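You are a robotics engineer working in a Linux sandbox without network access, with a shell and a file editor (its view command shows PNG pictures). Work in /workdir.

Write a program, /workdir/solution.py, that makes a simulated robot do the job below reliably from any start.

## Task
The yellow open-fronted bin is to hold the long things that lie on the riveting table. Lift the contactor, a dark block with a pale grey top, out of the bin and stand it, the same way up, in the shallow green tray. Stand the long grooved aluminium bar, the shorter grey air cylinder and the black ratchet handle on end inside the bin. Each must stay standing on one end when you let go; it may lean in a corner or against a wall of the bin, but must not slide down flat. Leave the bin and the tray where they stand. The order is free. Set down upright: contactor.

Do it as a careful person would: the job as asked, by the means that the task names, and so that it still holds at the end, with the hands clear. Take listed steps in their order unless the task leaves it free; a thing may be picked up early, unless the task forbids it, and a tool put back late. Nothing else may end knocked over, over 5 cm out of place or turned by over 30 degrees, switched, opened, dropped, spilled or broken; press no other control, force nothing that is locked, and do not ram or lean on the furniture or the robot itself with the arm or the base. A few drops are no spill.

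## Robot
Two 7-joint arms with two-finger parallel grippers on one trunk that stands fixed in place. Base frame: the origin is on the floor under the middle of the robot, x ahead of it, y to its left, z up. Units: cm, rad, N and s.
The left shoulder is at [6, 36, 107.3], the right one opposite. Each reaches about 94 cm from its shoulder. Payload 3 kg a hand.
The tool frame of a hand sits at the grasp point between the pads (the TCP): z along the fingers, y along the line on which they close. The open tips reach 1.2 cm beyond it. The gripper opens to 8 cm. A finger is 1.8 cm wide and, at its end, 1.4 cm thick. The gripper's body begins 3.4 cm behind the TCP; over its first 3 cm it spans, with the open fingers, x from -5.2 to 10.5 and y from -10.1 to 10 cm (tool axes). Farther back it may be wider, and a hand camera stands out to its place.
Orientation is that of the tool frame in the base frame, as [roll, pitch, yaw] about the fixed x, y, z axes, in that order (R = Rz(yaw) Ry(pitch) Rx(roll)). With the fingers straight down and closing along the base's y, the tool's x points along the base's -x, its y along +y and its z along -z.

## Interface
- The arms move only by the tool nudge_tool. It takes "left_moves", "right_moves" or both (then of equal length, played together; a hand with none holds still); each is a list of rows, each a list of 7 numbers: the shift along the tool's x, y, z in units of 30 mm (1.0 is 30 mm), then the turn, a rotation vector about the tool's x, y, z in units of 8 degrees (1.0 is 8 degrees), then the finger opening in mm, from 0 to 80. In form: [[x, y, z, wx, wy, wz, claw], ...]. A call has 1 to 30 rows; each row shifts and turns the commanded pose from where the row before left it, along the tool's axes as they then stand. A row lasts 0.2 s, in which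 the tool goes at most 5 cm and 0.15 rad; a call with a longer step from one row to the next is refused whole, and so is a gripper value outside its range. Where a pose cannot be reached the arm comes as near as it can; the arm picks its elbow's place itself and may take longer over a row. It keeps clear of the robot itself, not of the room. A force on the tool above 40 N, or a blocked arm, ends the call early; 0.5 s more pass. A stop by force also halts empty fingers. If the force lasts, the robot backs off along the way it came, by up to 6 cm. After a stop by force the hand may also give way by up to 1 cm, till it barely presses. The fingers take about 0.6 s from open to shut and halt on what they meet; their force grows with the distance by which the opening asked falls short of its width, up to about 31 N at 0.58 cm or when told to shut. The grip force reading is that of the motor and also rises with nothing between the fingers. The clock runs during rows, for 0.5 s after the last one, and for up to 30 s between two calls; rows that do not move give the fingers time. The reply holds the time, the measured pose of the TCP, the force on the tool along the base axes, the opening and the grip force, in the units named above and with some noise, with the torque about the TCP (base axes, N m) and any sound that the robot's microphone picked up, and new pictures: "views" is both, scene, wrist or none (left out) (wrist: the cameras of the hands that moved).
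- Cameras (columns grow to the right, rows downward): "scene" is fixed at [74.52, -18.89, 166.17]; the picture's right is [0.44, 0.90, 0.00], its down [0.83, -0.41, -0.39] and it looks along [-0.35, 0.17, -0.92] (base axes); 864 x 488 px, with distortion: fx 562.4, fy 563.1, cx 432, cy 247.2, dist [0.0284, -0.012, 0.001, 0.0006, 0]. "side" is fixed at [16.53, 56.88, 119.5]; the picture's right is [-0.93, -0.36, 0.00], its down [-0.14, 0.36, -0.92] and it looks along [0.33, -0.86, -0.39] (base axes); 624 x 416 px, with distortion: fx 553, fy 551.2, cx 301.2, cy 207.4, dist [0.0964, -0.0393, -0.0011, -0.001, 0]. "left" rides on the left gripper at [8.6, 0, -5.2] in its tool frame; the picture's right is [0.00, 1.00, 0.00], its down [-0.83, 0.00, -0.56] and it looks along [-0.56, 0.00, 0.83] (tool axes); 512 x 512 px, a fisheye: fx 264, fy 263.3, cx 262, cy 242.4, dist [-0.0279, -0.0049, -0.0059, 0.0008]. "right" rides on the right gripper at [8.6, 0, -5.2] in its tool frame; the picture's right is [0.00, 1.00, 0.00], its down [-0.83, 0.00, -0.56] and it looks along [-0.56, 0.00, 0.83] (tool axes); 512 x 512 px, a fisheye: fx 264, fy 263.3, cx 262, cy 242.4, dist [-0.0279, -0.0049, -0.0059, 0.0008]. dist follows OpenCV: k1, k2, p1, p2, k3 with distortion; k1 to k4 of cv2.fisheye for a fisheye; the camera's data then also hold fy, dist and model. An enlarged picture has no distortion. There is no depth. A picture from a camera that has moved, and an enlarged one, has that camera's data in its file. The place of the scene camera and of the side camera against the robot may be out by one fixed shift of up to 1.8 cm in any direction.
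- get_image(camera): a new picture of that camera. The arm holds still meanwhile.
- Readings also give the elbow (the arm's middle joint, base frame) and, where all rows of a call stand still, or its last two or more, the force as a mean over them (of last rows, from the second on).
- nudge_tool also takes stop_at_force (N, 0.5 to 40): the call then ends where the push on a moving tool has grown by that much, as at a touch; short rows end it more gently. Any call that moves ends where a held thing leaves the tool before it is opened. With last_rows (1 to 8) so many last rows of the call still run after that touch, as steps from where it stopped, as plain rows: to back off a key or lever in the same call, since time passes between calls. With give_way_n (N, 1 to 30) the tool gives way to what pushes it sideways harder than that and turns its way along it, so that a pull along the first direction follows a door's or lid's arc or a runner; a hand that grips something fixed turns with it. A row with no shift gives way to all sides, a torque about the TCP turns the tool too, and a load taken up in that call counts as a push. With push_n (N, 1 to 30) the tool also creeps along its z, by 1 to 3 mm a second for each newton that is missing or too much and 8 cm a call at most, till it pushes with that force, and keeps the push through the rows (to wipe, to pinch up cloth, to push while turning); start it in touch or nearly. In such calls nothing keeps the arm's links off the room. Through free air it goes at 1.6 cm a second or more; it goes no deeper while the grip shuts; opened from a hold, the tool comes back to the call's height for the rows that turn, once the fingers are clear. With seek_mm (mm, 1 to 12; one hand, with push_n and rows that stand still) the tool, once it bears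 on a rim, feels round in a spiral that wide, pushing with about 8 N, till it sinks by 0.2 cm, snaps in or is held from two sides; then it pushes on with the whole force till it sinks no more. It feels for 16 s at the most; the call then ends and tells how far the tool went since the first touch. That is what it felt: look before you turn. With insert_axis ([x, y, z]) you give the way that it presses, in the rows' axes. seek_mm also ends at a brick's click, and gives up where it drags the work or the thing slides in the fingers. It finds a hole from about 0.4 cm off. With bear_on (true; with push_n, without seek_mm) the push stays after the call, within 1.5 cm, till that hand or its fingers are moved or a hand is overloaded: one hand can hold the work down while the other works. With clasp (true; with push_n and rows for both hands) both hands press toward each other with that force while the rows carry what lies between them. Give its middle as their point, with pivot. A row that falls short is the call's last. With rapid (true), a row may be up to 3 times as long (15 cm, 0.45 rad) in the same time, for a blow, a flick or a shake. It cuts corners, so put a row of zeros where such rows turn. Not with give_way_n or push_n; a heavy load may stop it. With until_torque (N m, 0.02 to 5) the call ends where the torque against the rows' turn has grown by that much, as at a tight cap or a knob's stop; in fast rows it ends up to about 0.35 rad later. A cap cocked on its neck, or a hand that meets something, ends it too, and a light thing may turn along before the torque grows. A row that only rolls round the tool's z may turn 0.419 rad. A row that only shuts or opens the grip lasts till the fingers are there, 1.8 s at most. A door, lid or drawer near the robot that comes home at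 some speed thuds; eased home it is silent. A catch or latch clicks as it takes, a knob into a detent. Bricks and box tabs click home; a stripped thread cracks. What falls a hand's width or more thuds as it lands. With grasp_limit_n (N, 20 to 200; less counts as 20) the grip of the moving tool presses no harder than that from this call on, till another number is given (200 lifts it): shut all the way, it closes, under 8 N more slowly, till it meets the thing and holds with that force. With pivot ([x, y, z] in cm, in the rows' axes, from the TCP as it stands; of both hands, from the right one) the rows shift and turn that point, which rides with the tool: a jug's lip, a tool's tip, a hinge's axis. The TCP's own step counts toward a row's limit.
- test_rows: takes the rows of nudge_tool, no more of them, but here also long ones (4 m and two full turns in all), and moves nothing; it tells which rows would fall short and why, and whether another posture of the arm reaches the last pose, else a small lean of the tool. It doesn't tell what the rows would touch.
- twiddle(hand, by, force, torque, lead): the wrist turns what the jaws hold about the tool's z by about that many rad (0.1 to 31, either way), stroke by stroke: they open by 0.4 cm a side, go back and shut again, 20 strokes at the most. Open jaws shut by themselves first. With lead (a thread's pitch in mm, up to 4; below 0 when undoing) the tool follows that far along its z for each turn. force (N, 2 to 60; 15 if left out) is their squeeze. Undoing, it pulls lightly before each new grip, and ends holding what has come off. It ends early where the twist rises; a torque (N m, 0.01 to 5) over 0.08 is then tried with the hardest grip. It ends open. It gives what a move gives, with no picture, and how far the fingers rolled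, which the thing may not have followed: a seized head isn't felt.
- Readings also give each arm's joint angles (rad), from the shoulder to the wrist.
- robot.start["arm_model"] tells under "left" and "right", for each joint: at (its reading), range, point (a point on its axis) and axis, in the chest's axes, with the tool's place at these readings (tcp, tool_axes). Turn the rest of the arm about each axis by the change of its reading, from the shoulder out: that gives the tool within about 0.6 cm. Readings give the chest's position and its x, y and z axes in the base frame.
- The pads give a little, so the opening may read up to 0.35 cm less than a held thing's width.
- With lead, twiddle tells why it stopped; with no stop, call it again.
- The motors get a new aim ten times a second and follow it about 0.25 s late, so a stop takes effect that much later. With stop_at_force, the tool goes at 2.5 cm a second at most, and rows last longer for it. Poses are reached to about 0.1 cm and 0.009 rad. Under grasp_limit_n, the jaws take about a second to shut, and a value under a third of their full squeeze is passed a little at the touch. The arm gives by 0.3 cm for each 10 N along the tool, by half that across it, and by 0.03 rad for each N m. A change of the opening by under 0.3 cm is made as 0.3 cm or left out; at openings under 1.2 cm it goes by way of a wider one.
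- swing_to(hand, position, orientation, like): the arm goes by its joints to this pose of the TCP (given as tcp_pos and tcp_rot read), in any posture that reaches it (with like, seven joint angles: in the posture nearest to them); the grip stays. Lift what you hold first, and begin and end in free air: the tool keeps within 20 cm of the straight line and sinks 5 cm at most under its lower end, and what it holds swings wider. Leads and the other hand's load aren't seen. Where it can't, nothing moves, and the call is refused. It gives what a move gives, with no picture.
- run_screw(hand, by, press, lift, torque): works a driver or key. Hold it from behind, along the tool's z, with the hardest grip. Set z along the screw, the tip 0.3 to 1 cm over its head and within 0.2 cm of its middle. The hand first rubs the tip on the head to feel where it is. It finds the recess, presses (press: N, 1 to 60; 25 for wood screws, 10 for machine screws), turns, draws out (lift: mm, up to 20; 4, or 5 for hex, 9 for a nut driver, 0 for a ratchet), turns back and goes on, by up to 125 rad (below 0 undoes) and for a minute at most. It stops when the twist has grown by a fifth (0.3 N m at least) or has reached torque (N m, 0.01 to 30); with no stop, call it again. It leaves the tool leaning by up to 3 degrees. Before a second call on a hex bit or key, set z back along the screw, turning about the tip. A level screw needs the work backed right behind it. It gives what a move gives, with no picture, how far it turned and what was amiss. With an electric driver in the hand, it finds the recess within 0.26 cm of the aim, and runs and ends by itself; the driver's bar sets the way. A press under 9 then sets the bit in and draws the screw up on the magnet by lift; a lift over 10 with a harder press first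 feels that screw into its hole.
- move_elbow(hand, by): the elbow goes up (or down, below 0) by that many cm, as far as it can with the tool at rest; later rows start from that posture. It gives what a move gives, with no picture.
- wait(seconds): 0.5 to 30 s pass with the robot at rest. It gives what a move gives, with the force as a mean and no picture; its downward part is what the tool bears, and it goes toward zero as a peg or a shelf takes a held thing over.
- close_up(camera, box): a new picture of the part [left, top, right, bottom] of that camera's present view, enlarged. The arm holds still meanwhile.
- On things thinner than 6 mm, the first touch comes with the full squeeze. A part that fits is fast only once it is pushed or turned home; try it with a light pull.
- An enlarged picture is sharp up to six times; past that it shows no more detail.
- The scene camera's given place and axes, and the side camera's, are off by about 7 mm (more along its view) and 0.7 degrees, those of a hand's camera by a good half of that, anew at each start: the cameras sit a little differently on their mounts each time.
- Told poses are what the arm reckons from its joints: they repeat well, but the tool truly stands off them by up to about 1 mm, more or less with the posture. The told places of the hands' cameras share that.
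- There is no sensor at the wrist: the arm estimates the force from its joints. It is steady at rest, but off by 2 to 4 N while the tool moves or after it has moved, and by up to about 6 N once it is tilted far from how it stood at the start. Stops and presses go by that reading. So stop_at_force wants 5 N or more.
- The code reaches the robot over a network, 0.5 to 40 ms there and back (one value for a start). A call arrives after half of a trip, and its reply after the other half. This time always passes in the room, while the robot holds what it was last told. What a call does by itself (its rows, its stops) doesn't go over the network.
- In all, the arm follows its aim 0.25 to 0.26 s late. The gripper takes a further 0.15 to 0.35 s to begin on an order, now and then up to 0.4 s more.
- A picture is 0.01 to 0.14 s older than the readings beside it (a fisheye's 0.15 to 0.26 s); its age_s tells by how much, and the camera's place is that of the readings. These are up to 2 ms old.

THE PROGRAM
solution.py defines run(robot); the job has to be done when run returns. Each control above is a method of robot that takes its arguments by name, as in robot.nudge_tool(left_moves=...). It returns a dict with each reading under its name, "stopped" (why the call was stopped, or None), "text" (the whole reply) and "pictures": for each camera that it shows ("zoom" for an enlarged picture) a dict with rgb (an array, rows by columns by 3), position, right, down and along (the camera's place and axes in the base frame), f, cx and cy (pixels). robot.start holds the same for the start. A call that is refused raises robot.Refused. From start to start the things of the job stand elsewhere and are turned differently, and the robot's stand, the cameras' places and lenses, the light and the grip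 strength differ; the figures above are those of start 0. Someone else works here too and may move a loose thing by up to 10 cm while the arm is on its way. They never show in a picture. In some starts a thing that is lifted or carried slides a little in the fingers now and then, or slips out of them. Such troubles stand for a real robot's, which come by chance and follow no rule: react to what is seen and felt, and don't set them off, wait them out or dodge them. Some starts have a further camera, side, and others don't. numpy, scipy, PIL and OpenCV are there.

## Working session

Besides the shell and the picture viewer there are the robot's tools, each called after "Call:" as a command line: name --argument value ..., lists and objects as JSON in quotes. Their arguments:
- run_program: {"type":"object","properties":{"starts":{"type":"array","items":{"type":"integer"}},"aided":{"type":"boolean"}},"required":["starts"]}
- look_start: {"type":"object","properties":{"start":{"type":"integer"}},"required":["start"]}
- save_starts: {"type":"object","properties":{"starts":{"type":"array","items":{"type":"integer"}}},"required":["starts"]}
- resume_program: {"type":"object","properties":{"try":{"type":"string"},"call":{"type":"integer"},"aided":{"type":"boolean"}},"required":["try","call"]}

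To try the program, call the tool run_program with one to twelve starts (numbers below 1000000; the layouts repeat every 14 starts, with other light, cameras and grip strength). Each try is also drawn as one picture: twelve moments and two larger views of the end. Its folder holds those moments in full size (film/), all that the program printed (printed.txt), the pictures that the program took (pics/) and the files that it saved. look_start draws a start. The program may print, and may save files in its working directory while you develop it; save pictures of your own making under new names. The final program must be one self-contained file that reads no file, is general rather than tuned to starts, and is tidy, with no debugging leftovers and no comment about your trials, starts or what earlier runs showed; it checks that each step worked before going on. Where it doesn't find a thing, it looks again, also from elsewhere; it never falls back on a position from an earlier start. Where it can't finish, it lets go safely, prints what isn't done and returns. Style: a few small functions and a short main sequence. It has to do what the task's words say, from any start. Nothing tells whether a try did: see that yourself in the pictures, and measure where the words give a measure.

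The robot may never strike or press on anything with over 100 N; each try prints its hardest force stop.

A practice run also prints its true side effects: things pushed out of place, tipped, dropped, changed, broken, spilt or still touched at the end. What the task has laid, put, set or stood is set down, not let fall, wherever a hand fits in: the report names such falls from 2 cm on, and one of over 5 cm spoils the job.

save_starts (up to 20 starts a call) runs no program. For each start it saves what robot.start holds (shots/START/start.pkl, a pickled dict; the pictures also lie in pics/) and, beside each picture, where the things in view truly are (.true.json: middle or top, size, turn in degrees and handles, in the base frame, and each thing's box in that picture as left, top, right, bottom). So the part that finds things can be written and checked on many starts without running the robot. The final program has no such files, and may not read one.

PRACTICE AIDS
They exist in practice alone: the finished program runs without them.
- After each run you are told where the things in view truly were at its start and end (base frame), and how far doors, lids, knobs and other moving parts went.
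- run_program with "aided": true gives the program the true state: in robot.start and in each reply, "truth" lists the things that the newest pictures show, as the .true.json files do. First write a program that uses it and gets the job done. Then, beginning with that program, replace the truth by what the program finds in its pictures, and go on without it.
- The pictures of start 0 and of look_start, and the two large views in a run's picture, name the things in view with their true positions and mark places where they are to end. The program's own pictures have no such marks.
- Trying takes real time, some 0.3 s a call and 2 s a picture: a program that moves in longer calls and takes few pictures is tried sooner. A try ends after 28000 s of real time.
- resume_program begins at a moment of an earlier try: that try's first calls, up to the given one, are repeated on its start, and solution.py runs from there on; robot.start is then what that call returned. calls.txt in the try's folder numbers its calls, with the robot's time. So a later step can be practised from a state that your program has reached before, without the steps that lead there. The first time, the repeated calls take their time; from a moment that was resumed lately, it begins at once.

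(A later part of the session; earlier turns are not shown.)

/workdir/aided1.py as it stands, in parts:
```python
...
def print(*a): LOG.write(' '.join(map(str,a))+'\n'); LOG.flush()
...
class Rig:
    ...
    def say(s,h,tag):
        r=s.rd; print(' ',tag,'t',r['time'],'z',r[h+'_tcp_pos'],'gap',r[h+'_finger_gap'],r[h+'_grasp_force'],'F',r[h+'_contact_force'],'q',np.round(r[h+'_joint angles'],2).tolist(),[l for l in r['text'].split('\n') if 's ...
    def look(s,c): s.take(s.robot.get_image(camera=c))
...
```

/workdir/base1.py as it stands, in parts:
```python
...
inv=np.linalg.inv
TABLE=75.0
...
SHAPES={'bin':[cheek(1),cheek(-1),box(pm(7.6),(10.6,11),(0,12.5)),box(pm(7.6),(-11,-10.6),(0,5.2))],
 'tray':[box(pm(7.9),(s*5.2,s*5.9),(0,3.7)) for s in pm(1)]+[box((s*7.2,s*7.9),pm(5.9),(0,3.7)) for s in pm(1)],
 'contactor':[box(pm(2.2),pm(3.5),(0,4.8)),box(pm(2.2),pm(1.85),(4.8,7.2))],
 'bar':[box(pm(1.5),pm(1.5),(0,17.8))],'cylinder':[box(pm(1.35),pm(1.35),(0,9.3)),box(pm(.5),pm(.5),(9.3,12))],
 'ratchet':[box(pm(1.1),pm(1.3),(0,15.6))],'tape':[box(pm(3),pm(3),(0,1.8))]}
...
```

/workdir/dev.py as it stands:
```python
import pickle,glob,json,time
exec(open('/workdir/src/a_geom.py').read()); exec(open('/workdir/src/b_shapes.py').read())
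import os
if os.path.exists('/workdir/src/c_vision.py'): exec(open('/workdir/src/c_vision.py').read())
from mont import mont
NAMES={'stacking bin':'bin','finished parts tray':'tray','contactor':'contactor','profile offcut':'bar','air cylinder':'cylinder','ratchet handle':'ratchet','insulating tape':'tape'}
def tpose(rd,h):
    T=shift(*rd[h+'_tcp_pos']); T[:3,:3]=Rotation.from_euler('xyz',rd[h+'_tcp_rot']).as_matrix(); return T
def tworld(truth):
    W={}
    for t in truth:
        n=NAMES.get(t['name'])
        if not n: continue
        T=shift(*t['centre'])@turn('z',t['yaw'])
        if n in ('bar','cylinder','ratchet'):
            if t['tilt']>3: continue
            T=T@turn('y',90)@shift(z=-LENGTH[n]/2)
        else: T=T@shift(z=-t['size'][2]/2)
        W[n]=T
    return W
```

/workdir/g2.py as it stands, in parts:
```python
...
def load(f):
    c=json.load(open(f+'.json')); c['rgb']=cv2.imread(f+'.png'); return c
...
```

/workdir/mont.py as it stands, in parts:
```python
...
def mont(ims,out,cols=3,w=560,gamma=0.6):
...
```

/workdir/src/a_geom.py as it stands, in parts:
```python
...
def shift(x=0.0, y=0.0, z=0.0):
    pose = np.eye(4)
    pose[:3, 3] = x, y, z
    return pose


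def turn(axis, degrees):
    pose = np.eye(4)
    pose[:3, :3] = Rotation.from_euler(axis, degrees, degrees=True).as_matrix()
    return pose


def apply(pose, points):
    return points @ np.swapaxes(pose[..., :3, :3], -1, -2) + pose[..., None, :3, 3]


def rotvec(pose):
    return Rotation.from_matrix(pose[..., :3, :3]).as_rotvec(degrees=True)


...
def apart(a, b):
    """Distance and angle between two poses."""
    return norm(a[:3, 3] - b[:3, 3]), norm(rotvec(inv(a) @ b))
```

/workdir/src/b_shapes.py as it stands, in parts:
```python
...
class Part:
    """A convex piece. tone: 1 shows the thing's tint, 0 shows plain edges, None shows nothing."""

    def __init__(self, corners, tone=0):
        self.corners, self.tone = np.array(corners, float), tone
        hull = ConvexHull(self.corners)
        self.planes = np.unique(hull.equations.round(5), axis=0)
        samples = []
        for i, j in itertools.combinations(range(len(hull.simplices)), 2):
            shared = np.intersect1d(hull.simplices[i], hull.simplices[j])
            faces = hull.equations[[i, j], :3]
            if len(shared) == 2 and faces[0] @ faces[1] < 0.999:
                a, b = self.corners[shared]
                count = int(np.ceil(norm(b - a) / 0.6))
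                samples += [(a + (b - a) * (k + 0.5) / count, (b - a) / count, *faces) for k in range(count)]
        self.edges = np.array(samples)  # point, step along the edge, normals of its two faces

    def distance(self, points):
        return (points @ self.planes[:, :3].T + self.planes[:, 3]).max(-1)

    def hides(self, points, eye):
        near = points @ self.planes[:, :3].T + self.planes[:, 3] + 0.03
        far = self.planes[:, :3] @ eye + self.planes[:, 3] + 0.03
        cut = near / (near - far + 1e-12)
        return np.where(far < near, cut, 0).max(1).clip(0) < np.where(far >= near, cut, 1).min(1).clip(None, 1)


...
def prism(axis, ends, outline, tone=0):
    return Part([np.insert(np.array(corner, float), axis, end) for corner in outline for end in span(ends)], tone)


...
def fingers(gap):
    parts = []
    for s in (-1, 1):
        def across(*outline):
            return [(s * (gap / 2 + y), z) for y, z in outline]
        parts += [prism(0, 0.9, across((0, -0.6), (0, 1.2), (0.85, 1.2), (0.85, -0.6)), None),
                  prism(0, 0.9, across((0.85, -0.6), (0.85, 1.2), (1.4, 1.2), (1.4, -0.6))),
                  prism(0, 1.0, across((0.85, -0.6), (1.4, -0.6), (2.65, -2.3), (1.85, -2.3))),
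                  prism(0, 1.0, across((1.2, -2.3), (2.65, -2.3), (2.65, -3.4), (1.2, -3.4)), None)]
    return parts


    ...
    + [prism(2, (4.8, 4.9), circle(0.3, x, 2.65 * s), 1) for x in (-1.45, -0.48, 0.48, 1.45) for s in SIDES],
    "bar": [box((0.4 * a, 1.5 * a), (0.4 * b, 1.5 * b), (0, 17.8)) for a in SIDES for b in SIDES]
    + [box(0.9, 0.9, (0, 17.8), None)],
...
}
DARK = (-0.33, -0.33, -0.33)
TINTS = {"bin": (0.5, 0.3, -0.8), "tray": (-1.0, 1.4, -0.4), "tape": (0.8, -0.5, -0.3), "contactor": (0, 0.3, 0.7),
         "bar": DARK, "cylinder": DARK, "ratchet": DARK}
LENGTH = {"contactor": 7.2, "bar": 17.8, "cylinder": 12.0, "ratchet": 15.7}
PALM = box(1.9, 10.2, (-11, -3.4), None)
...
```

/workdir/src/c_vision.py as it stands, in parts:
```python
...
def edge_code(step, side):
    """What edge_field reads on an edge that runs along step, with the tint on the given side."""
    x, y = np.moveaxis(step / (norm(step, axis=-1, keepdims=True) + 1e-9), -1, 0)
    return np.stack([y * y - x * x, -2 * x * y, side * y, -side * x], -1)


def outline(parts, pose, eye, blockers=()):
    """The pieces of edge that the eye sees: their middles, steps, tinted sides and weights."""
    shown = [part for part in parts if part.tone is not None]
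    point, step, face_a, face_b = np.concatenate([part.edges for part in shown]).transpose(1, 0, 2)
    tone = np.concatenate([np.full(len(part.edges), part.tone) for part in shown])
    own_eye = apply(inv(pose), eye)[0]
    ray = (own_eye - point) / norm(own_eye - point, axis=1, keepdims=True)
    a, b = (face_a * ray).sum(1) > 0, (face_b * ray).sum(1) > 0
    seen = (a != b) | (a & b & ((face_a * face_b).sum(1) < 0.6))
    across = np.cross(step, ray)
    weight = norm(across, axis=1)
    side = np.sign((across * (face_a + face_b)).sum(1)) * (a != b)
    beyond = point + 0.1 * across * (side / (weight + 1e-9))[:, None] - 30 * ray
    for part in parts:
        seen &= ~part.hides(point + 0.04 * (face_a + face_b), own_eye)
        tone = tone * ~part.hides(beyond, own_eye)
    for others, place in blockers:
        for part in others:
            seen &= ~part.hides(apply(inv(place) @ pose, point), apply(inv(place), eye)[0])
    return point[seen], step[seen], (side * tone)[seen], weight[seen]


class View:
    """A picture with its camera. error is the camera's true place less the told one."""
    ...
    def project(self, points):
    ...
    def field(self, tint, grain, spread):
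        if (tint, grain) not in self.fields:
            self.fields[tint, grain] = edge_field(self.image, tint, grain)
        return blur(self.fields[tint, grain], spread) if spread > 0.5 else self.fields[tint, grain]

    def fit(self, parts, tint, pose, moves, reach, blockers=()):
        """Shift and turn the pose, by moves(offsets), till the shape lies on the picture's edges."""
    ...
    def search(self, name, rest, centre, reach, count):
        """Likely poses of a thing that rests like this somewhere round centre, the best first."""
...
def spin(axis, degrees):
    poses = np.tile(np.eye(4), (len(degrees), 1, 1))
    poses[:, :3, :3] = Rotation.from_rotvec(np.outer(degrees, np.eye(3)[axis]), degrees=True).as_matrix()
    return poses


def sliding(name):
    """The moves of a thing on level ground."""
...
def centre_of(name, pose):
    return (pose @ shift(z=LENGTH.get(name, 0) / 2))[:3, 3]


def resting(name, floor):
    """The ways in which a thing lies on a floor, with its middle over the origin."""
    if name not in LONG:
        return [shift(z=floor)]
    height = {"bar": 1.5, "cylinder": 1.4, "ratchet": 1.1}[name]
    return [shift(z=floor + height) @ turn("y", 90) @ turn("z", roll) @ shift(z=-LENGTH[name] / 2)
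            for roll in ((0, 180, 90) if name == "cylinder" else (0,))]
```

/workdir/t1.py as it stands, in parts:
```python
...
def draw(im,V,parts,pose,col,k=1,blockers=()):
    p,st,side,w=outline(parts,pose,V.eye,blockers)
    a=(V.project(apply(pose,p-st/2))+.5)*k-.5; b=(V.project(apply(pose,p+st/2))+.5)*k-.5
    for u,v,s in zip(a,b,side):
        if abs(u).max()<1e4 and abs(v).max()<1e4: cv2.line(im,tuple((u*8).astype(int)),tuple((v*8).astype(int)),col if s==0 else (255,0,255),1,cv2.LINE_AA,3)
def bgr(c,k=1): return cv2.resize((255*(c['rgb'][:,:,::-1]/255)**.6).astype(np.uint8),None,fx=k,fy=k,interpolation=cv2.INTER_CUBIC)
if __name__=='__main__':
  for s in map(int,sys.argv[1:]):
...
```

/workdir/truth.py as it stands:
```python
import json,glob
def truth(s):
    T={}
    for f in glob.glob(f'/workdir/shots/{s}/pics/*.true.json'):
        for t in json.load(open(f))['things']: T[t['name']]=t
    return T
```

```bash
cd /workdir && cat > t2.py <<'EOF'
from t1 import *
ims=[]
for s in map(int,sys.argv[1:]):
    S=pickle.load(open(f'shots/{s}/start.pkl','rb')); W=tworld(truth(s).values()); V=View(S['pictures']['scene'])
    im=bgr(V.camera,2); o=[]; U=[]
    for n in SHAPES:
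        rest=resting(n,TABLE+(.4 if n=='contactor' else 0))[0]
        sc,p=max([V.fit(SHAPES[n],TINTS[n],p,sliding(n),.8) for p in V.search(n,rest,(58,0),42,6)],key=lambda c:c[0])
        draw(im,V,SHAPES[n],p,(0,0,255),2)
        if n!='tape': U.append(V.project(p[:3,3])*2)
        if n in W: o.append(f'{n[:4]} {sc:.2f} {(centre_of(n,p)-centre_of(n,W[n]))[:2].round(1)} {apart(p,W[n])[1]:.0f}')
    print(s,*o)
    c=((np.min(U,0)+np.max(U,0))/2).astype(int); c=np.clip(c,400,[1728-400,976-400])
    ims.append(im[c[1]-400:c[1]+400,c[0]-400:c[0]+400])
mont(ims,'v/a.png',3,660,1)
EOF
python3 t2.py 10 12 14 19 3 18
```

```text
10 bin 1.05 [-1.8 -2.2] 0 tray 1.12 [-1.7 -2.2] 179 tape 1.24 [-2.2 -2.3] 154 cont 1.27 [-1.7 -2.3] 0 bar 1.82 [-1.  -3.2] 179 cyli 0.76 [-1.7 -2.3] 1 ratc 1.55 [-1.6 -2.2] 0
12 bin 1.03 [ 2.6 -0.7] 0 tray 1.03 [ 2.9 -1.2] 0 tape 0.39 [-11.  -55.9] 153 cont 1.04 [ 3.  -0.9] 180 bar 1.94 [ 2.9 -0.7] 180 cyli 0.93 [ 2.6 -1.1] 0 ratc 1.36 [ 2.8 -0.9] 0
14 bin 1.03 [0.8 1. ] 0 tray 1.02 [0.7 1. ] 0 tape 1.17 [0.7 1.1] 135 cont 0.96 [0.8 1.1] 180 bar 0.78 [ 26.2 -20.8] 0 cyli 0.82 [0.4 1. ] 0 ratc 1.33 [0.7 1. ] 0
19 bin 1.04 [2.9 0.2] 0 tray 0.59 [2.9 0.3] 0 tape 0.69 [3.2 0.3] 169 cont 0.92 [2.9 0.3] 0 bar 1.79 [2.9 0.2] 0 cyli 0.92 [2.7 0.4] 0 ratc 1.21 [2.8 0.2] 0
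3 bin 0.89 [-1.7 -1.6] 0 tray 0.95 [-1.4 -1.7] 179 tape 1.10 [-1.7 -1.1] 127 cont 1.13 [-1.6 -1.4] 1 bar 1.86 [-1.7 -1.6] 180 cyli 0.78 [-1.7 -1.9] 0 ratc 1.32 [-1.8 -1.7] 1
18 bin 0.97 [-0.8  0.5] 1 tray 1.17 [-1.2  0.8] 1 cont 1.05 [-1.1  0.3] 179 bar 1.66 [-1.1  0.5] 179 cyli 0.89 [-1.1  0.9] 1 ratc 1.39 [-0.7  0.6] 0
```

View /workdir/v/a.png

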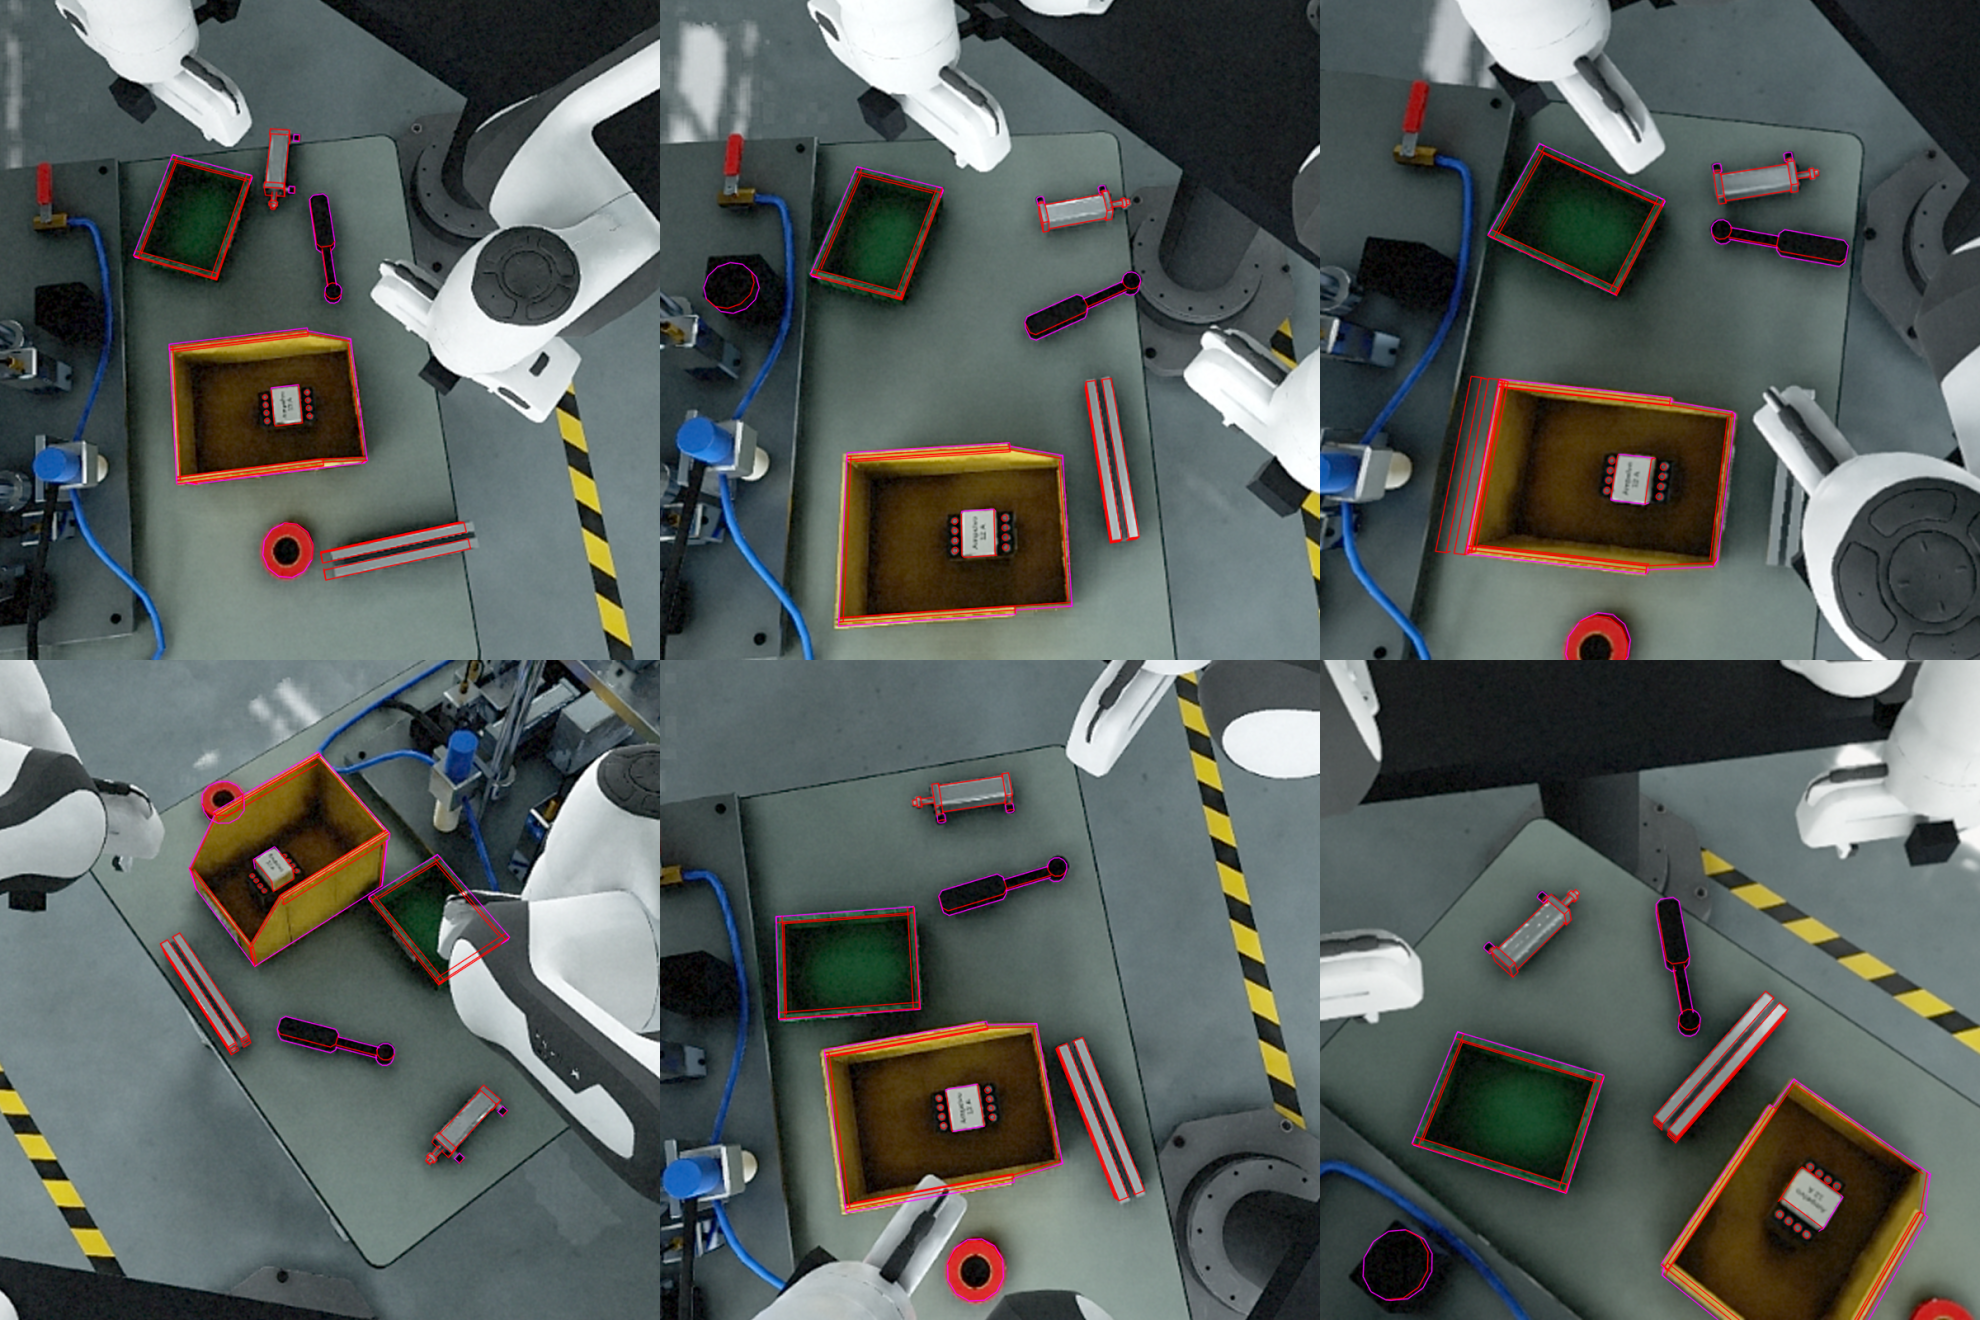

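```bash
cd /workdir && python3 - <<'EOF'
import re
s=open('src/c_vision.py').read()
s=s.replace("""        tone = tone * ~part.hides(beyond, own_eye)
""","""        if part.tone is not None:
            tone = tone * ~part.hides(beyond, own_eye)
""")
s=s.replace("""    return point[seen], step[seen], (side * tone)[seen], weight[seen]
""","""    point, step, side, weight, across = (values[seen] for values in (point, step, side * tone, weight, across))
    alike = (across @ across.T / (np.outer(weight, weight) + 1e-9)) ** 2 @ weight
    return point, step, side, weight * np.sqrt(weight.sum() / (alike + 3))
""")
open('src/c_vision.py','w').write(s)
s=open('src/b_shapes.py').read()
s=s.replace("(0.4 * b, 1.5 * b), (0, 17.8))","(0.4 * b, 1.5 * b), (0, 17.8), 1)").replace('"bar": DARK','"bar": (0.33, 0.33, 0.33)')
open('src/b_shapes.py','w').write(s)
EOF
cat > cal.py <<'EOF'
from t1 import *
from scipy.optimize import minimize
import copy
def cams(run):
    L=pickle.load(open(f'runs/{run}/log.pkl','rb')); D={'left':[],'right':[]}
    for l in L:
      for h in D:
        if h not in l['pics'] or not l['truth'] or len(l['pics'])>1: continue
        W=tworld(l['truth']); T=tpose(l['rd'],h)
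        V=View(l['pics'][h],blockers=[(fingers(l['rd'][h+'_finger_gap'])+[PALM],T)])
        for n,P in W.items():
            d=norm(centre_of(n,P)-V.eye)
            if d>38 or l['rd'][h+'_grasp_force']>5: continue
            p,st,side,w=outline(SHAPES[n],P,V.eye,V.blockers+[(SHAPES[m],Q) for m,Q in W.items() if m!=n])
            if len(p)<10: continue
            D[h].append((V,T,n,apply(P,p-st/2),apply(P,p+st/2),side,w,264/d))
    out={}
    for h,items in D.items():
        if len(items)<6: continue
        x=np.zeros(6)
        for spread in (.3,.12,0):
            F=[V.field(TINTS[n],max(.8,round(.07*sc,1)),spread*sc) for V,T,n,a,b,side,w,sc in items]
            def cost(x):
                E=shift(*x[:3])@shift(8.6,0,-5.2); E[:3,:3]=Rotation.from_rotvec(x[3:]*2,degrees=True).as_matrix(); E=E@shift(-8.6,0,5.2); tot=0
                for (V,T,n,a,b,side,w,sc),f in zip(items,F):
                    M=T@inv(E)@inv(T); u,v=V.project(apply(M,a))[None],V.project(apply(M,b))[None]
                    tot+=((cv2.remap(f,(u+v)/2,None,cv2.INTER_LINEAR)*edge_code(v-u,side)).sum(2)@w)[0]/(w.sum()+30)
                return -tot/len(items)
            r=minimize(cost,x,method='Nelder-Mead',options=dict(initial_simplex=np.vstack([x,x+np.eye(6)*(spread+.05)]),xatol=.005,fatol=1e-3)); x=r.x
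        print(run,h,len(items),x[:3].round(2),(2*x[3:]).round(2),round(r.fun,2)); out[h]=x
    return out
if __name__=='__main__':
    pickle.dump({r:cams(r) for r in ('006_start0','008_start5','008_start6','008_start8')},open('cal.pkl','wb'))
EOF
time python3 cal.py
```

```text
006_start0 left 35 [ 0.42 -0.35  0.52] [-0.36 -0.72 -0.09] -0.49
006_start0 right 22 [0.05 0.14 0.21] [ 0.59 -0.78 -0.02] -0.81
008_start5 left 50 [ 0.06 -0.02 -0.11] [ 0.75 -0.08  0.07] -0.63
008_start6 left 37 [ 0.5   0.18 -0.46] [-0.32  0.03  0.3 ] -0.66
008_start8 left 44 [ 0.18 -0.33 -0.26] [ 0.02 -0.28 -0.29] -0.7
real	0m22.572s
user	0m23.447s
sys	0m1.768s
```

```bash
cd /workdir && cat > cal2.py <<'EOF'
from t1 import *
C=pickle.load(open('cal.pkl','rb'))
def truecam(pic,T,x):
    E=shift(*x[:3])@shift(8.6,0,-5.2); E[:3,:3]=Rotation.from_rotvec(x[3:]*2,degrees=True).as_matrix(); E=E@shift(-8.6,0,5.2)
    M=T@E@inv(T); p=dict(pic); p['position']=apply(M,pic['position'])[0]
    for k in ('right','down','along'): p[k]=M[:3,:3]@pic[k]
    return p
if __name__=='__main__':
  ims=[]
  for run,h in (('006_start0','right'),('008_start5','left'),('008_start6','left'),('008_start8','left')):
    L=pickle.load(open(f'runs/{run}/log.pkl','rb')); l=L[0]; T=tpose(l['rd'],h)
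    V=View(truecam(l['pics'][h],T,C[run][h])); k=5; im=bgr(V.camera,k)
    draw(im,V,fingers(8),T,(0,0,255),k)
    ims.append(np.hstack([im[290*k:430*k,60*k:190*k],im[290*k:430*k,335*k:465*k]]))
  mont(ims,'v/a.png',2,1000,1)
EOF
python3 cal2.py
```

```text
(no output)
```

View /workdir/v/a.png

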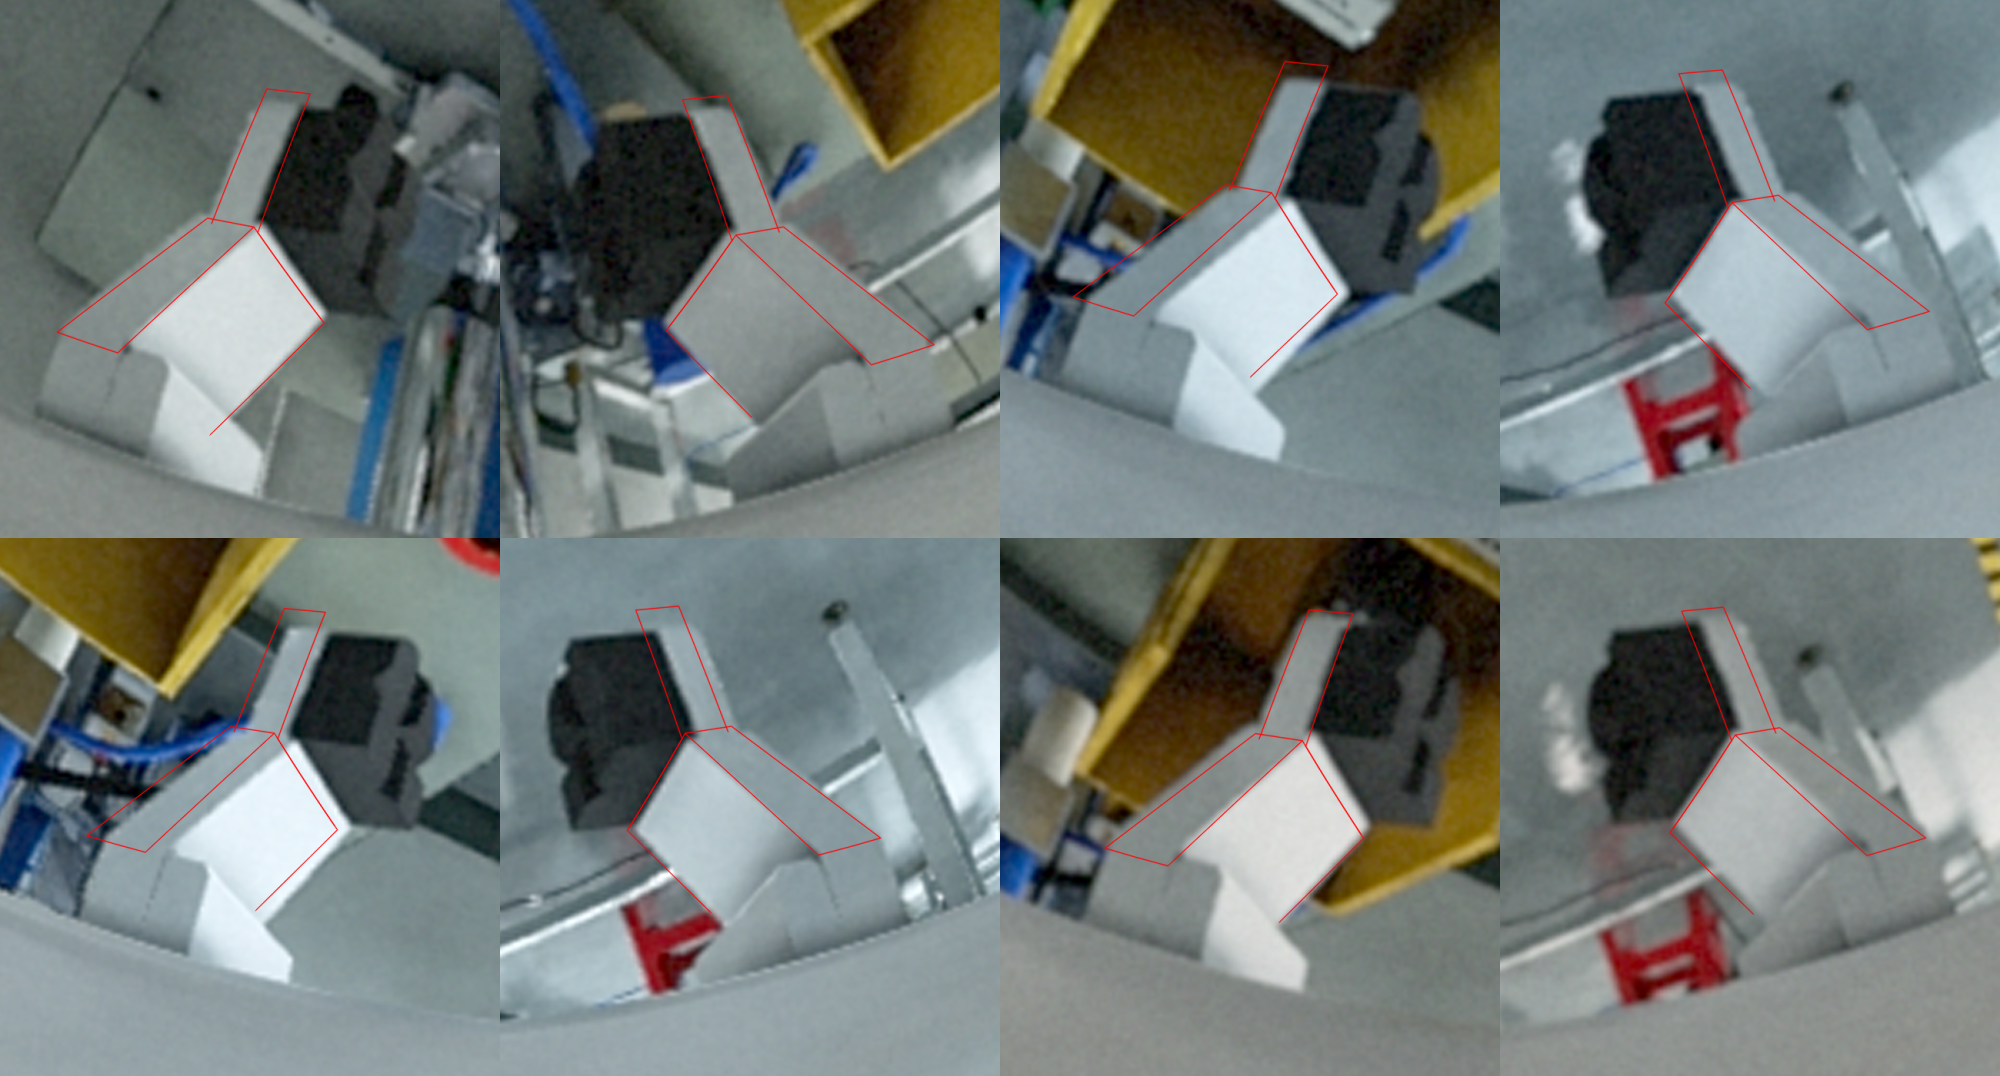

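```bash
cd /workdir && python3 - <<'EOF'
s=open('src/b_shapes.py').read()
a=s.index("        parts += [prism(0, 0.9"); b=s.index("    return parts")
s=s[:a]+"""        parts += [prism(0, 0.87, across((0.15, -0.6), (0.15, 0.9), (0.85, 0.9), (0.85, -0.6)), -1),
                  prism(0, 0.9, across((0.85, -0.6), (0.85, 1.0), (1.36, 1.0), (1.36, -0.6)), 1),
                  prism(0, 1.0, across((0.83, -0.6), (1.36, -0.6), (2.6, -2.3), (1.8, -2.3)), 1),
                  prism(0, 1.05, across((1.2, -2.3), (2.65, -2.2), (2.65, -3.4), (1.2, -3.4)), None)]
"""+s[b:]
s=s.replace("tone: 1 shows the thing's tint, 0 shows plain edges, None shows nothing.","tone: 1 has the thing's tint, -1 its opposite, 0 plain edges, None nothing to see.")
s=s.replace("DARK = (-0.33, -0.33, -0.33)","DARK, PALE = (-0.33,) * 3, (0.33,) * 3").replace('"bar": (0.33, 0.33, 0.33)','"bar": PALE')
open('src/b_shapes.py','w').write(s)
s=open('src/c_vision.py').read()
s=s.replace("""        if part.tone is not None:
            tone = tone * ~part.hides(beyond, own_eye)
""","""        tone = tone * ~(part.hides(beyond, own_eye) & (tone == part.tone))
""")
s+='''

def shifting(pose, offsets):
    steps = np.tile(np.eye(4), (len(offsets), 1, 1))
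    steps[:, :3, 3] = offsets
    return pose @ steps
'''
open('src/c_vision.py','w').write(s)
EOF
cat > cal3.py <<'EOF'
from cal2 import *
def fingercal(pic,T,gap):
    V=View(pic); sc,P=V.fit(fingers(gap),PALE,T,shifting,1.0); sc,P=V.fit(fingers(gap),PALE,P,shifting,.3)
    return sc,-(inv(T)@P)[:3,3]
for run in C:
  L=pickle.load(open(f'runs/{run}/log.pkl','rb'))
  for h,x in C[run].items():
    E=shift(*x[:3])@shift(8.6,0,-5.2); E[:3,:3]=Rotation.from_rotvec(x[3:]*2,degrees=True).as_matrix(); E=E@shift(-8.6,0,5.2)
    R=[fingercal(l['pics'][h],tpose(l['rd'],h),l['rd'][h+'_finger_gap']) for l in L if h in l['pics'] and l['rd'][h+'_finger_gap']>5.9]
    print(run,h,'ref',E[:3,3].round(2),'first',R[0][1].round(2),'med',np.median([r[1] for r in R],0).round(2),'sd',np.std([r[1] for r in R],0).round(2),np.round([r[0] for r in R],2))
R=[]
for s in range(20):
    S=pickle.load(open(f'shots/{s}/start.pkl','rb'))
    for h in ('left','right'): sc,e=fingercal(S['pictures'][h],tpose(S,h),S[h+'_finger_gap']); R.append([sc,*e])
R=np.array(R); print(np.sort(R[:,0]).round(2),R.mean(0).round(2),R.std(0).round(2),abs(R).max(0).round(2))
EOF
time python3 cal3.py
```

```text
006_start0 left ref [ 0.35 -0.31  0.41] first [ 0.54 -0.11  0.19] med [ 0.33 -0.11  0.12] sd [0.07 0.06 0.03] [1.19 1.05 1.13 0.94 1.13 1.18 0.96]
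006_start0 right ref [-0.02  0.09  0.1 ] first [-0.05  0.11 -0.04] med [-0.    0.08 -0.04] sd [0.03 0.02 0.02] [1.06 0.9  1.05 0.95]
008_start5 left ref [ 0.05 -0.1  -0.12] first [ 0.07 -0.24 -0.24] med [-0.11 -0.15 -0.27] sd [0.08 0.07 0.03] [1.16 1.01 1.11 1.16 1.19 1.19 1.22 1.31 1.32 1.11 0.84]
008_start6 left ref [ 0.5   0.16 -0.46] first [ 0.58 -0.   -0.54] med [ 0.55  0.05 -0.58] sd [0.11 0.06 0.04] [1.18 1.22 1.16 1.22 1.28 1.09 1.21 1.14 0.96]
008_start8 left ref [ 0.16 -0.29 -0.3 ] first [ 0.07 -0.34 -0.44] med [ 0.08 -0.21 -0.45] sd [0.05 0.07 0.04] [1.07 1.   1.12 1.07 1.24 1.16 1.15 1.16 1.15 1.23 1.25 0.86 0.78]
[0.95 0.95 1.   1.03 1.04 1.04 1.05 1.05 1.05 1.05 1.05 1.06 1.06 1.06
 1.07 1.07 1.07 1.08 1.08 1.09 1.1  1.11 1.12 1.12 1.14 1.15 1.15 1.15
 1.16 1.16 1.16 1.17 1.17 1.17 1.18 1.19 1.2  1.2  1.25 1.3 ] [ 1.11  0.09  0.06 -0.13] [0.07 0.35 0.25 0.39] [1.3  1.05 0.61 1.  ]
real	0m9.128s
user	0m9.011s
sys	0m0.284s
```

```bash
cd /workdir && python3 - <<'EOF'
s=open('src/b_shapes.py').read()
a=s.index("        parts += [prism(0, 0.87"); b=s.index("    return parts")
s=s[:a]+"""        parts += [prism(0, 0.87, across((0.15, -0.46), (0.15, 1.05), (0.85, 1.05), (0.85, -0.46)), -1),
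                  prism(0, 0.9, across((0.85, -0.46), (0.85, 1.15), (1.36, 1.15), (1.36, -0.46)), 1),
                  prism(0, 1.0, across((0.83, -0.46), (1.36, -0.46), (2.6, -2.15), (1.8, -2.15)), 1),
                  prism(0, 1.05, across((1.2, -2.15), (2.65, -2.1), (2.65, -3.4), (1.2, -3.4)), None)]
"""+s[b:]
open('src/b_shapes.py','w').write(s)
s=open('src/c_vision.py').read()
s+='''

def slipping(hand):
    """The moves of a thing between the pads of this hand."""
    def moves(pose, offsets):
        steps = spin(1, 7 * offsets[:, 1])
        steps[:, ::2, 3] = offsets[:, ::2] @ np.eye(2) if False else 0
        steps[:, 0, 3], steps[:, 2, 3] = offsets[:, 0], offsets[:, 2]
        return hand @ steps @ inv(hand) @ pose
    return moves
'''.replace("        steps[:, ::2, 3] = offsets[:, ::2] @ np.eye(2) if False else 0\n","")
open('src/c_vision.py','w').write(s)
EOF
cat > t3.py <<'EOF'
from t1 import *
rng=np.random.default_rng(0)
def fingercal(pic,T,gap):
    V=View(pic); sc,P=V.fit(fingers(gap),PALE,T,shifting,1.2); sc,P=V.fit(fingers(gap),PALE,P,shifting,.3)
    return -(inv(T)@P)[:3,3]
INV={v:k for k,v in NAMES.items()}
ims=[]
for run in ('008_start5','008_start6','008_start8'):
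  L=pickle.load(open(f'runs/{run}/log.pkl','rb')); h='left'
  err=fingercal(L[0]['pics'][h],tpose(L[0]['rd'],h),8); held=None
  for i,l in enumerate(L[1:]):
    if h not in l['pics']: continue
    T=tpose(l['rd'],h); W=tworld(l['truth']); gap=l['rd'][h+'_finger_gap']
    V=View(l['pics'][h],T[:3,:3]@err,[(fingers(gap)+[PALM],T)])
    if l['rd'][h+'_grasp_force']<5 or gap<.5:
        held=None; continue
    if held is None:
        n=min([m for m in W if m in LENGTH],key=lambda m:norm(centre_of(m,W[m])-T[:3,3])); P=W[n]
        if n=='bar' and norm(P[:3,3]-T[:3,3])<9: P=P@shift(z=17.8)@turn('x',180)
        held=inv(T)@P; held[1,3]=0
    tr=[t for t in l['truth'] if t['name']==INV[n]]
    o=[]
    for k in range(3):
        P=slipping(T)(T@held,rng.uniform(-.7,.7,(1,3))*(k>0))[0]
        sc,P=V.fit(SHAPES[n],TINTS[n],P,slipping(T),1.0); sc,P=V.fit(SHAPES[n],TINTS[n],P,slipping(T),.4)
        D=inv(T)@P@inv(held); o.append(f'{sc:.2f} x{D[0,3]:5.2f} z{D[2,3]:5.2f} a{rotvec(D)[1]:5.1f} |')
    print(run[-1],i+1,n[:4],*o,(centre_of(n,P)-tr[0]['centre']).round(1) if tr else '',tr[0]['tilt'] if tr else '',round(np.degrees(np.arccos(P[2,2]))))
EOF
time python3 t3.py
```

```text
5 4 cont 0.96 x-0.29 z 0.26 a -6.3 | 0.95 x-0.21 z 0.15 a -3.1 | 0.93 x-0.23 z 0.18 a -4.0 | [-0.2 -0.3 -0.2] 0 4
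5 5 cont 0.98 x-0.24 z 0.26 a -6.5 | 0.98 x-0.23 z 0.25 a -6.6 | 0.99 x-0.27 z 0.31 a -8.0 | [-0.4 -0.5 -0.3] 0 8
5 6 cont 0.77 x 0.68 z-0.78 a  1.4 | 0.77 x 0.70 z-0.79 a  1.7 | 0.77 x 0.71 z-0.80 a  2.1 | [ 0.7 -0.4  1. ] 0 2
5 7 cont 0.76 x-0.35 z 0.37 a-10.2 | 0.79 x-0.30 z 0.37 a-12.5 | 0.81 x 0.41 z-0.50 a 10.7 | [ 0.8 -0.4  0.6] 1 11
5 13 ratc 0.67 x 0.64 z-0.28 a -4.7 | 0.65 x 0.25 z-0.11 a -2.5 | 0.65 x 0.25 z-0.10 a -2.4 | [ 0.   0.1 -0. ] 0 88
5 14 ratc 1.23 x 0.74 z-0.32 a -5.6 | 1.21 x 0.09 z-0.02 a -1.8 | 1.23 x 0.53 z-0.22 a -4.3 | [-0.   0.2 -0. ] 0 86
5 15 ratc 1.10 x 0.27 z-0.19 a -3.5 | 1.11 x-0.05 z-0.05 a -1.5 | 1.10 x 0.27 z-0.19 a -3.5 | [ 0.1 -0.1 -0. ] 89 3
5 16 ratc 1.02 x-0.04 z-0.08 a -1.1 | 1.02 x-0.12 z-0.04 a -0.9 | 1.02 x-0.15 z-0.02 a -0.8 | [ 0.1 -0.2  0.1] 90 1
5 22 bar 1.37 x-0.48 z 0.23 a  2.7 | 1.37 x-0.59 z 0.25 a  3.2 | 1.26 x 0.63 z 1.17 a -1.6 | [ 0.9  0.9 -0.6] 0 88
5 23 bar 1.29 x 0.67 z 1.19 a -1.4 | 1.29 x 0.64 z 1.21 a -1.3 | 1.29 x 0.66 z 1.21 a -1.3 | [ 1.   0.9 -0.5] 0 88
5 24 bar 1.32 x 0.80 z 0.67 a -3.0 | 1.32 x 0.78 z 0.66 a -2.9 | 1.32 x 0.82 z 0.68 a -3.0 | [ 0.1 -0.3 -1.1] 90 3
5 25 bar 1.60 x 0.86 z 0.64 a -3.5 | 1.60 x 0.88 z 0.63 a -3.6 | 1.60 x 0.89 z 0.63 a -3.6 | [ 0.1 -0.2 -1.2] 90 3
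5 31 cyli 0.64 x-0.03 z 0.07 a -1.5 | 0.63 x-0.03 z 0.04 a -1.0 | 0.64 x-0.03 z 0.05 a -1.1 | [-0.1 -0.1 -0.1] 0 89
5 32 cyli 0.63 x-1.00 z 2.03 a  7.3 | 0.60 x 0.04 z 0.09 a -2.3 | 0.62 x 0.70 z-0.30 a -8.7 | [ 0.1 -0.2  0.6] 0 81
5 33 cyli 0.83 x-0.19 z-0.08 a  1.4 | 0.83 x-0.16 z-0.08 a  0.8 | 0.83 x-0.16 z-0.09 a  0.9 | [-0.1 -0.  -0. ] 90 1
5 34 cyli 0.80 x-0.38 z 0.06 a -5.7 | 0.79 x-0.36 z 0.03 a -6.0 | 0.79 x-0.38 z 0.06 a -5.7 | [ 0.2 -0.3  0.1] 90 6
6 4 cont 0.95 x 0.09 z-0.14 a  5.4 | 0.95 x 0.08 z-0.14 a  5.6 | 0.90 x-0.34 z 0.40 a -9.5 | [ 0.6  0.5 -0.4] 0 10
6 5 cont 0.92 x 0.23 z-0.15 a  6.2 | 0.93 x-0.25 z 0.43 a-10.9 | 0.92 x-0.27 z 0.47 a-12.1 | [ 0.5  0.5 -0.4] 1 11
6 6 cont 0.57 x 0.91 z-0.76 a  0.2 | 0.75 x-0.78 z 1.01 a  1.1 | 0.75 x-0.79 z 1.03 a  0.5 | [-0.5  0.4 -1.1] 1 1
6 7 cont 0.75 x-0.70 z 0.89 a  2.6 | 0.68 x-0.72 z 0.94 a  6.7 | 0.75 x-0.69 z 0.89 a  2.2 | [-0.3  0.3 -1. ] 1 3
6 13 bar 0.81 x 1.32 z 1.66 a -3.6 | 0.81 x 1.37 z 1.64 a -3.8 | 0.78 x 1.01 z 1.46 a -2.4 | [-1.5 -0.7 -0.9] 0 88
6 14 bar 0.61 x 1.07 z 1.48 a -2.7 | 0.62 x 1.02 z 1.49 a -2.5 | 0.62 x 0.99 z 1.51 a -2.4 | [-1.6 -0.8 -1. ] 0 87
6 15 bar 1.10 x-0.46 z-0.17 a  1.6 | 1.15 x 0.79 z 0.60 a -3.0 | 1.10 x-0.44 z-0.18 a  1.5 | [-0.1  0.   0.4] 90 2
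6 16 bar 1.57 x 0.12 z-0.06 a -0.8 | 1.57 x 0.11 z-0.01 a -0.7 | 1.57 x 0.12 z-0.02 a -0.7 | [-0.  -0.1 -0.1] 90 1
6 22 cyli 1.08 x 0.44 z-0.39 a -3.9 | 1.09 x 0.45 z-0.41 a -4.4 | 1.14 x 0.16 z 0.01 a -0.8 | [0.  0.1 0.1] 0 89
6 23 cyli 0.97 x 0.09 z 0.06 a  0.6 | 0.98 x 0.11 z 0.01 a  0.3 | 0.99 x 0.03 z 0.08 a  2.0 | [0.1 0.1 0.1] 0 92
6 24 cyli 1.04 x 0.04 z-0.07 a -1.6 | 1.05 x-0.02 z-0.03 a -0.8 | 1.04 x-0.02 z-0.03 a -0.6 | [-0. -0. -0.] 89 0
6 25 cyli 0.68 x-0.98 z 0.33 a -7.4 | 0.80 x-0.15 z 0.03 a -5.5 | 0.79 x-0.10 z 0.02 a -6.9 | [ 0.2 -0.1  0.1] 90 7
8 4 cont 1.06 x-0.36 z 0.23 a -8.1 | 1.06 x-0.38 z 0.23 a -6.9 | 1.05 x-0.42 z 0.23 a -5.6 | [-0.5 -0.5 -0.3] 0 6
8 5 cont 1.06 x-0.25 z 0.25 a-11.5 | 1.04 x-0.27 z 0.21 a -8.0 | 1.05 x-0.28 z 0.26 a-10.5 | [-0.4 -0.5 -0.2] 0 11
8 6 cont 0.98 x-0.32 z 0.02 a  0.3 | 0.97 x-0.32 z 0.02 a  1.6 | 0.96 x-0.32 z-0.01 a  1.9 | [-0.1  0.1  0. ] 1 1
8 7 cont 0.96 x-0.37 z 0.07 a -2.4 | 0.94 x-0.25 z-0.13 a  3.5 | 0.66 x-0.48 z 0.35 a 15.5 | [ 0.2 -0.3 -0.2] 0 16
8 13 ratc 0.48 x-0.71 z 0.27 a  7.1 | 0.48 x-0.69 z 0.25 a  6.8 | 0.48 x-0.72 z 0.28 a  7.1 | [-0.2 -0.4  0.2] 0 97
8 14 ratc 0.63 x-1.28 z 2.53 a  8.7 | 0.43 x-0.76 z 0.28 a  3.0 | 0.65 x-1.60 z 2.90 a 11.4 | [ 0.2  0.3 -2. ] 1 101
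8 15 ratc 0.88 x-0.03 z-0.10 a -1.7 | 0.88 x 0.03 z-0.11 a -1.9 | 0.88 x-0.02 z-0.09 a -1.8 | [ 0.1 -0.1  0.1] 90 2
8 16 ratc 0.69 x-0.26 z-0.01 a  0.7 | 0.69 x-0.27 z-0.01 a  0.8 | 0.69 x-0.24 z-0.03 a  0.5 | [ 0.1 -0.   0.2] 91 0
8 22 bar 0.96 x 0.23 z 1.14 a -0.0 | 0.90 x-0.95 z 0.24 a  4.6 | 0.96 x 0.22 z 1.14 a -0.0 | [ 0.7  0.6 -0.7] 0 90
8 28 bar 0.89 x 0.11 z 1.22 a  0.6 | 0.88 x 0.09 z 1.23 a  0.7 | 0.88 x 0.09 z 1.22 a  0.7 | [ 0.7  0.6 -0.7] 0 91
8 29 bar 0.93 x 0.15 z 1.21 a  0.5 | 0.93 x 0.12 z 1.21 a  0.7 | 0.93 x 0.09 z 1.24 a  0.8 | [ 0.7  0.6 -0.8] 0 90
8 30 bar 1.41 x 0.67 z 0.57 a -2.3 | 1.42 x 0.66 z 0.60 a -2.2 | 1.42 x 0.64 z 0.60 a -2.1 | [ 0.1 -0.2 -0.9] 90 2
8 31 bar 1.63 x 0.56 z 0.59 a -1.9 | 1.63 x 0.56 z 0.62 a -1.9 | 1.66 x 0.52 z 0.63 a -1.7 | [ 0.2 -0.2 -0.8] 90 2
8 37 cyli 0.98 x-0.19 z 0.10 a  5.6 | 0.99 x-0.00 z 0.05 a  3.2 | 0.98 x 0.02 z 0.04 a  2.9 | [-0.1  0.   0. ] 0 93
8 38 cyli 0.89 x 0.08 z-0.00 a  2.0 | 0.87 x 0.06 z 0.04 a  2.0 | 0.89 x 0.06 z 0.04 a  2.1 | [-0.1  0.   0.1] 0 92
8 39 cyli 0.89 x-0.04 z-0.00 a  0.8 | 0.85 x-0.01 z-0.04 a  0.3 | 0.89 x-0.04 z 0.01 a  0.7 | [0. 0. 0.] 90 1
8 40 cyli 0.56 x-0.37 z 0.07 a 18.9 | 0.74 x-1.64 z-1.10 a-10.0 | 0.56 x-0.65 z-0.61 a-22.2 | [ 0.1 -0.2  1.1] 90 22
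real	0m12.955s
user	0m12.800s
sys	0m0.344s
```

```bash
cd /workdir && cat > t4.py <<'EOF'
from t1 import *
def fingercal(pic,T,gap):
    V=View(pic); sc,P=V.fit(fingers(gap),PALE,T,shifting,1.2); sc,P=V.fit(fingers(gap),PALE,P,shifting,.3)
    return -(inv(T)@P)[:3,3]
def samples():
 for run in ('008_start5','008_start6','008_start8'):
  L=pickle.load(open(f'runs/{run}/log.pkl','rb')); h='left'
  err=fingercal(L[0]['pics'][h],tpose(L[0]['rd'],h),8); held=None
  for i,l in enumerate(L):
    if h not in l['pics']: continue
    T=tpose(l['rd'],h); W=tworld(l['truth']); gap=l['rd'][h+'_finger_gap']
    V=View(l['pics'][h],T[:3,:3]@err,[(fingers(gap)+[PALM],T)])
    if l['rd'][h+'_grasp_force']<5 or gap<.5:
        held=None; continue
    if held is None:
        n=min([m for m in W if m in LENGTH],key=lambda m:norm(centre_of(m,W[m])-T[:3,3])); P=W[n]
        if n=='bar' and norm(P[:3,3]-T[:3,3])<9: P=P@shift(z=17.8)@turn('x',180)
        held=inv(T)@P
    yield int(run[-1]),i,n,V,T,held,l
if __name__=='__main__':
  ims=[]
  for r,i,n,V,T,held,l in samples():
    if (r,i) in ((5,23),(6,14),(5,5),(8,40),(5,33),(8,14),(6,23),(5,25)):
        k=3; im=bgr(V.camera,k); draw(im,V,SHAPES[n],T@held,(0,0,255),k,V.blockers); ims.append(im[:460*k,160*k:360*k])
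  mont(ims,'v/a.png',4,480,1)
  im=cv2.imread('v/a.png'); H=im.shape[0]//2; cv2.imwrite('v/a.png',im[:H]); cv2.imwrite('v/b.png',im[H:])
EOF
python3 t4.py
```

```text
(no output)
```

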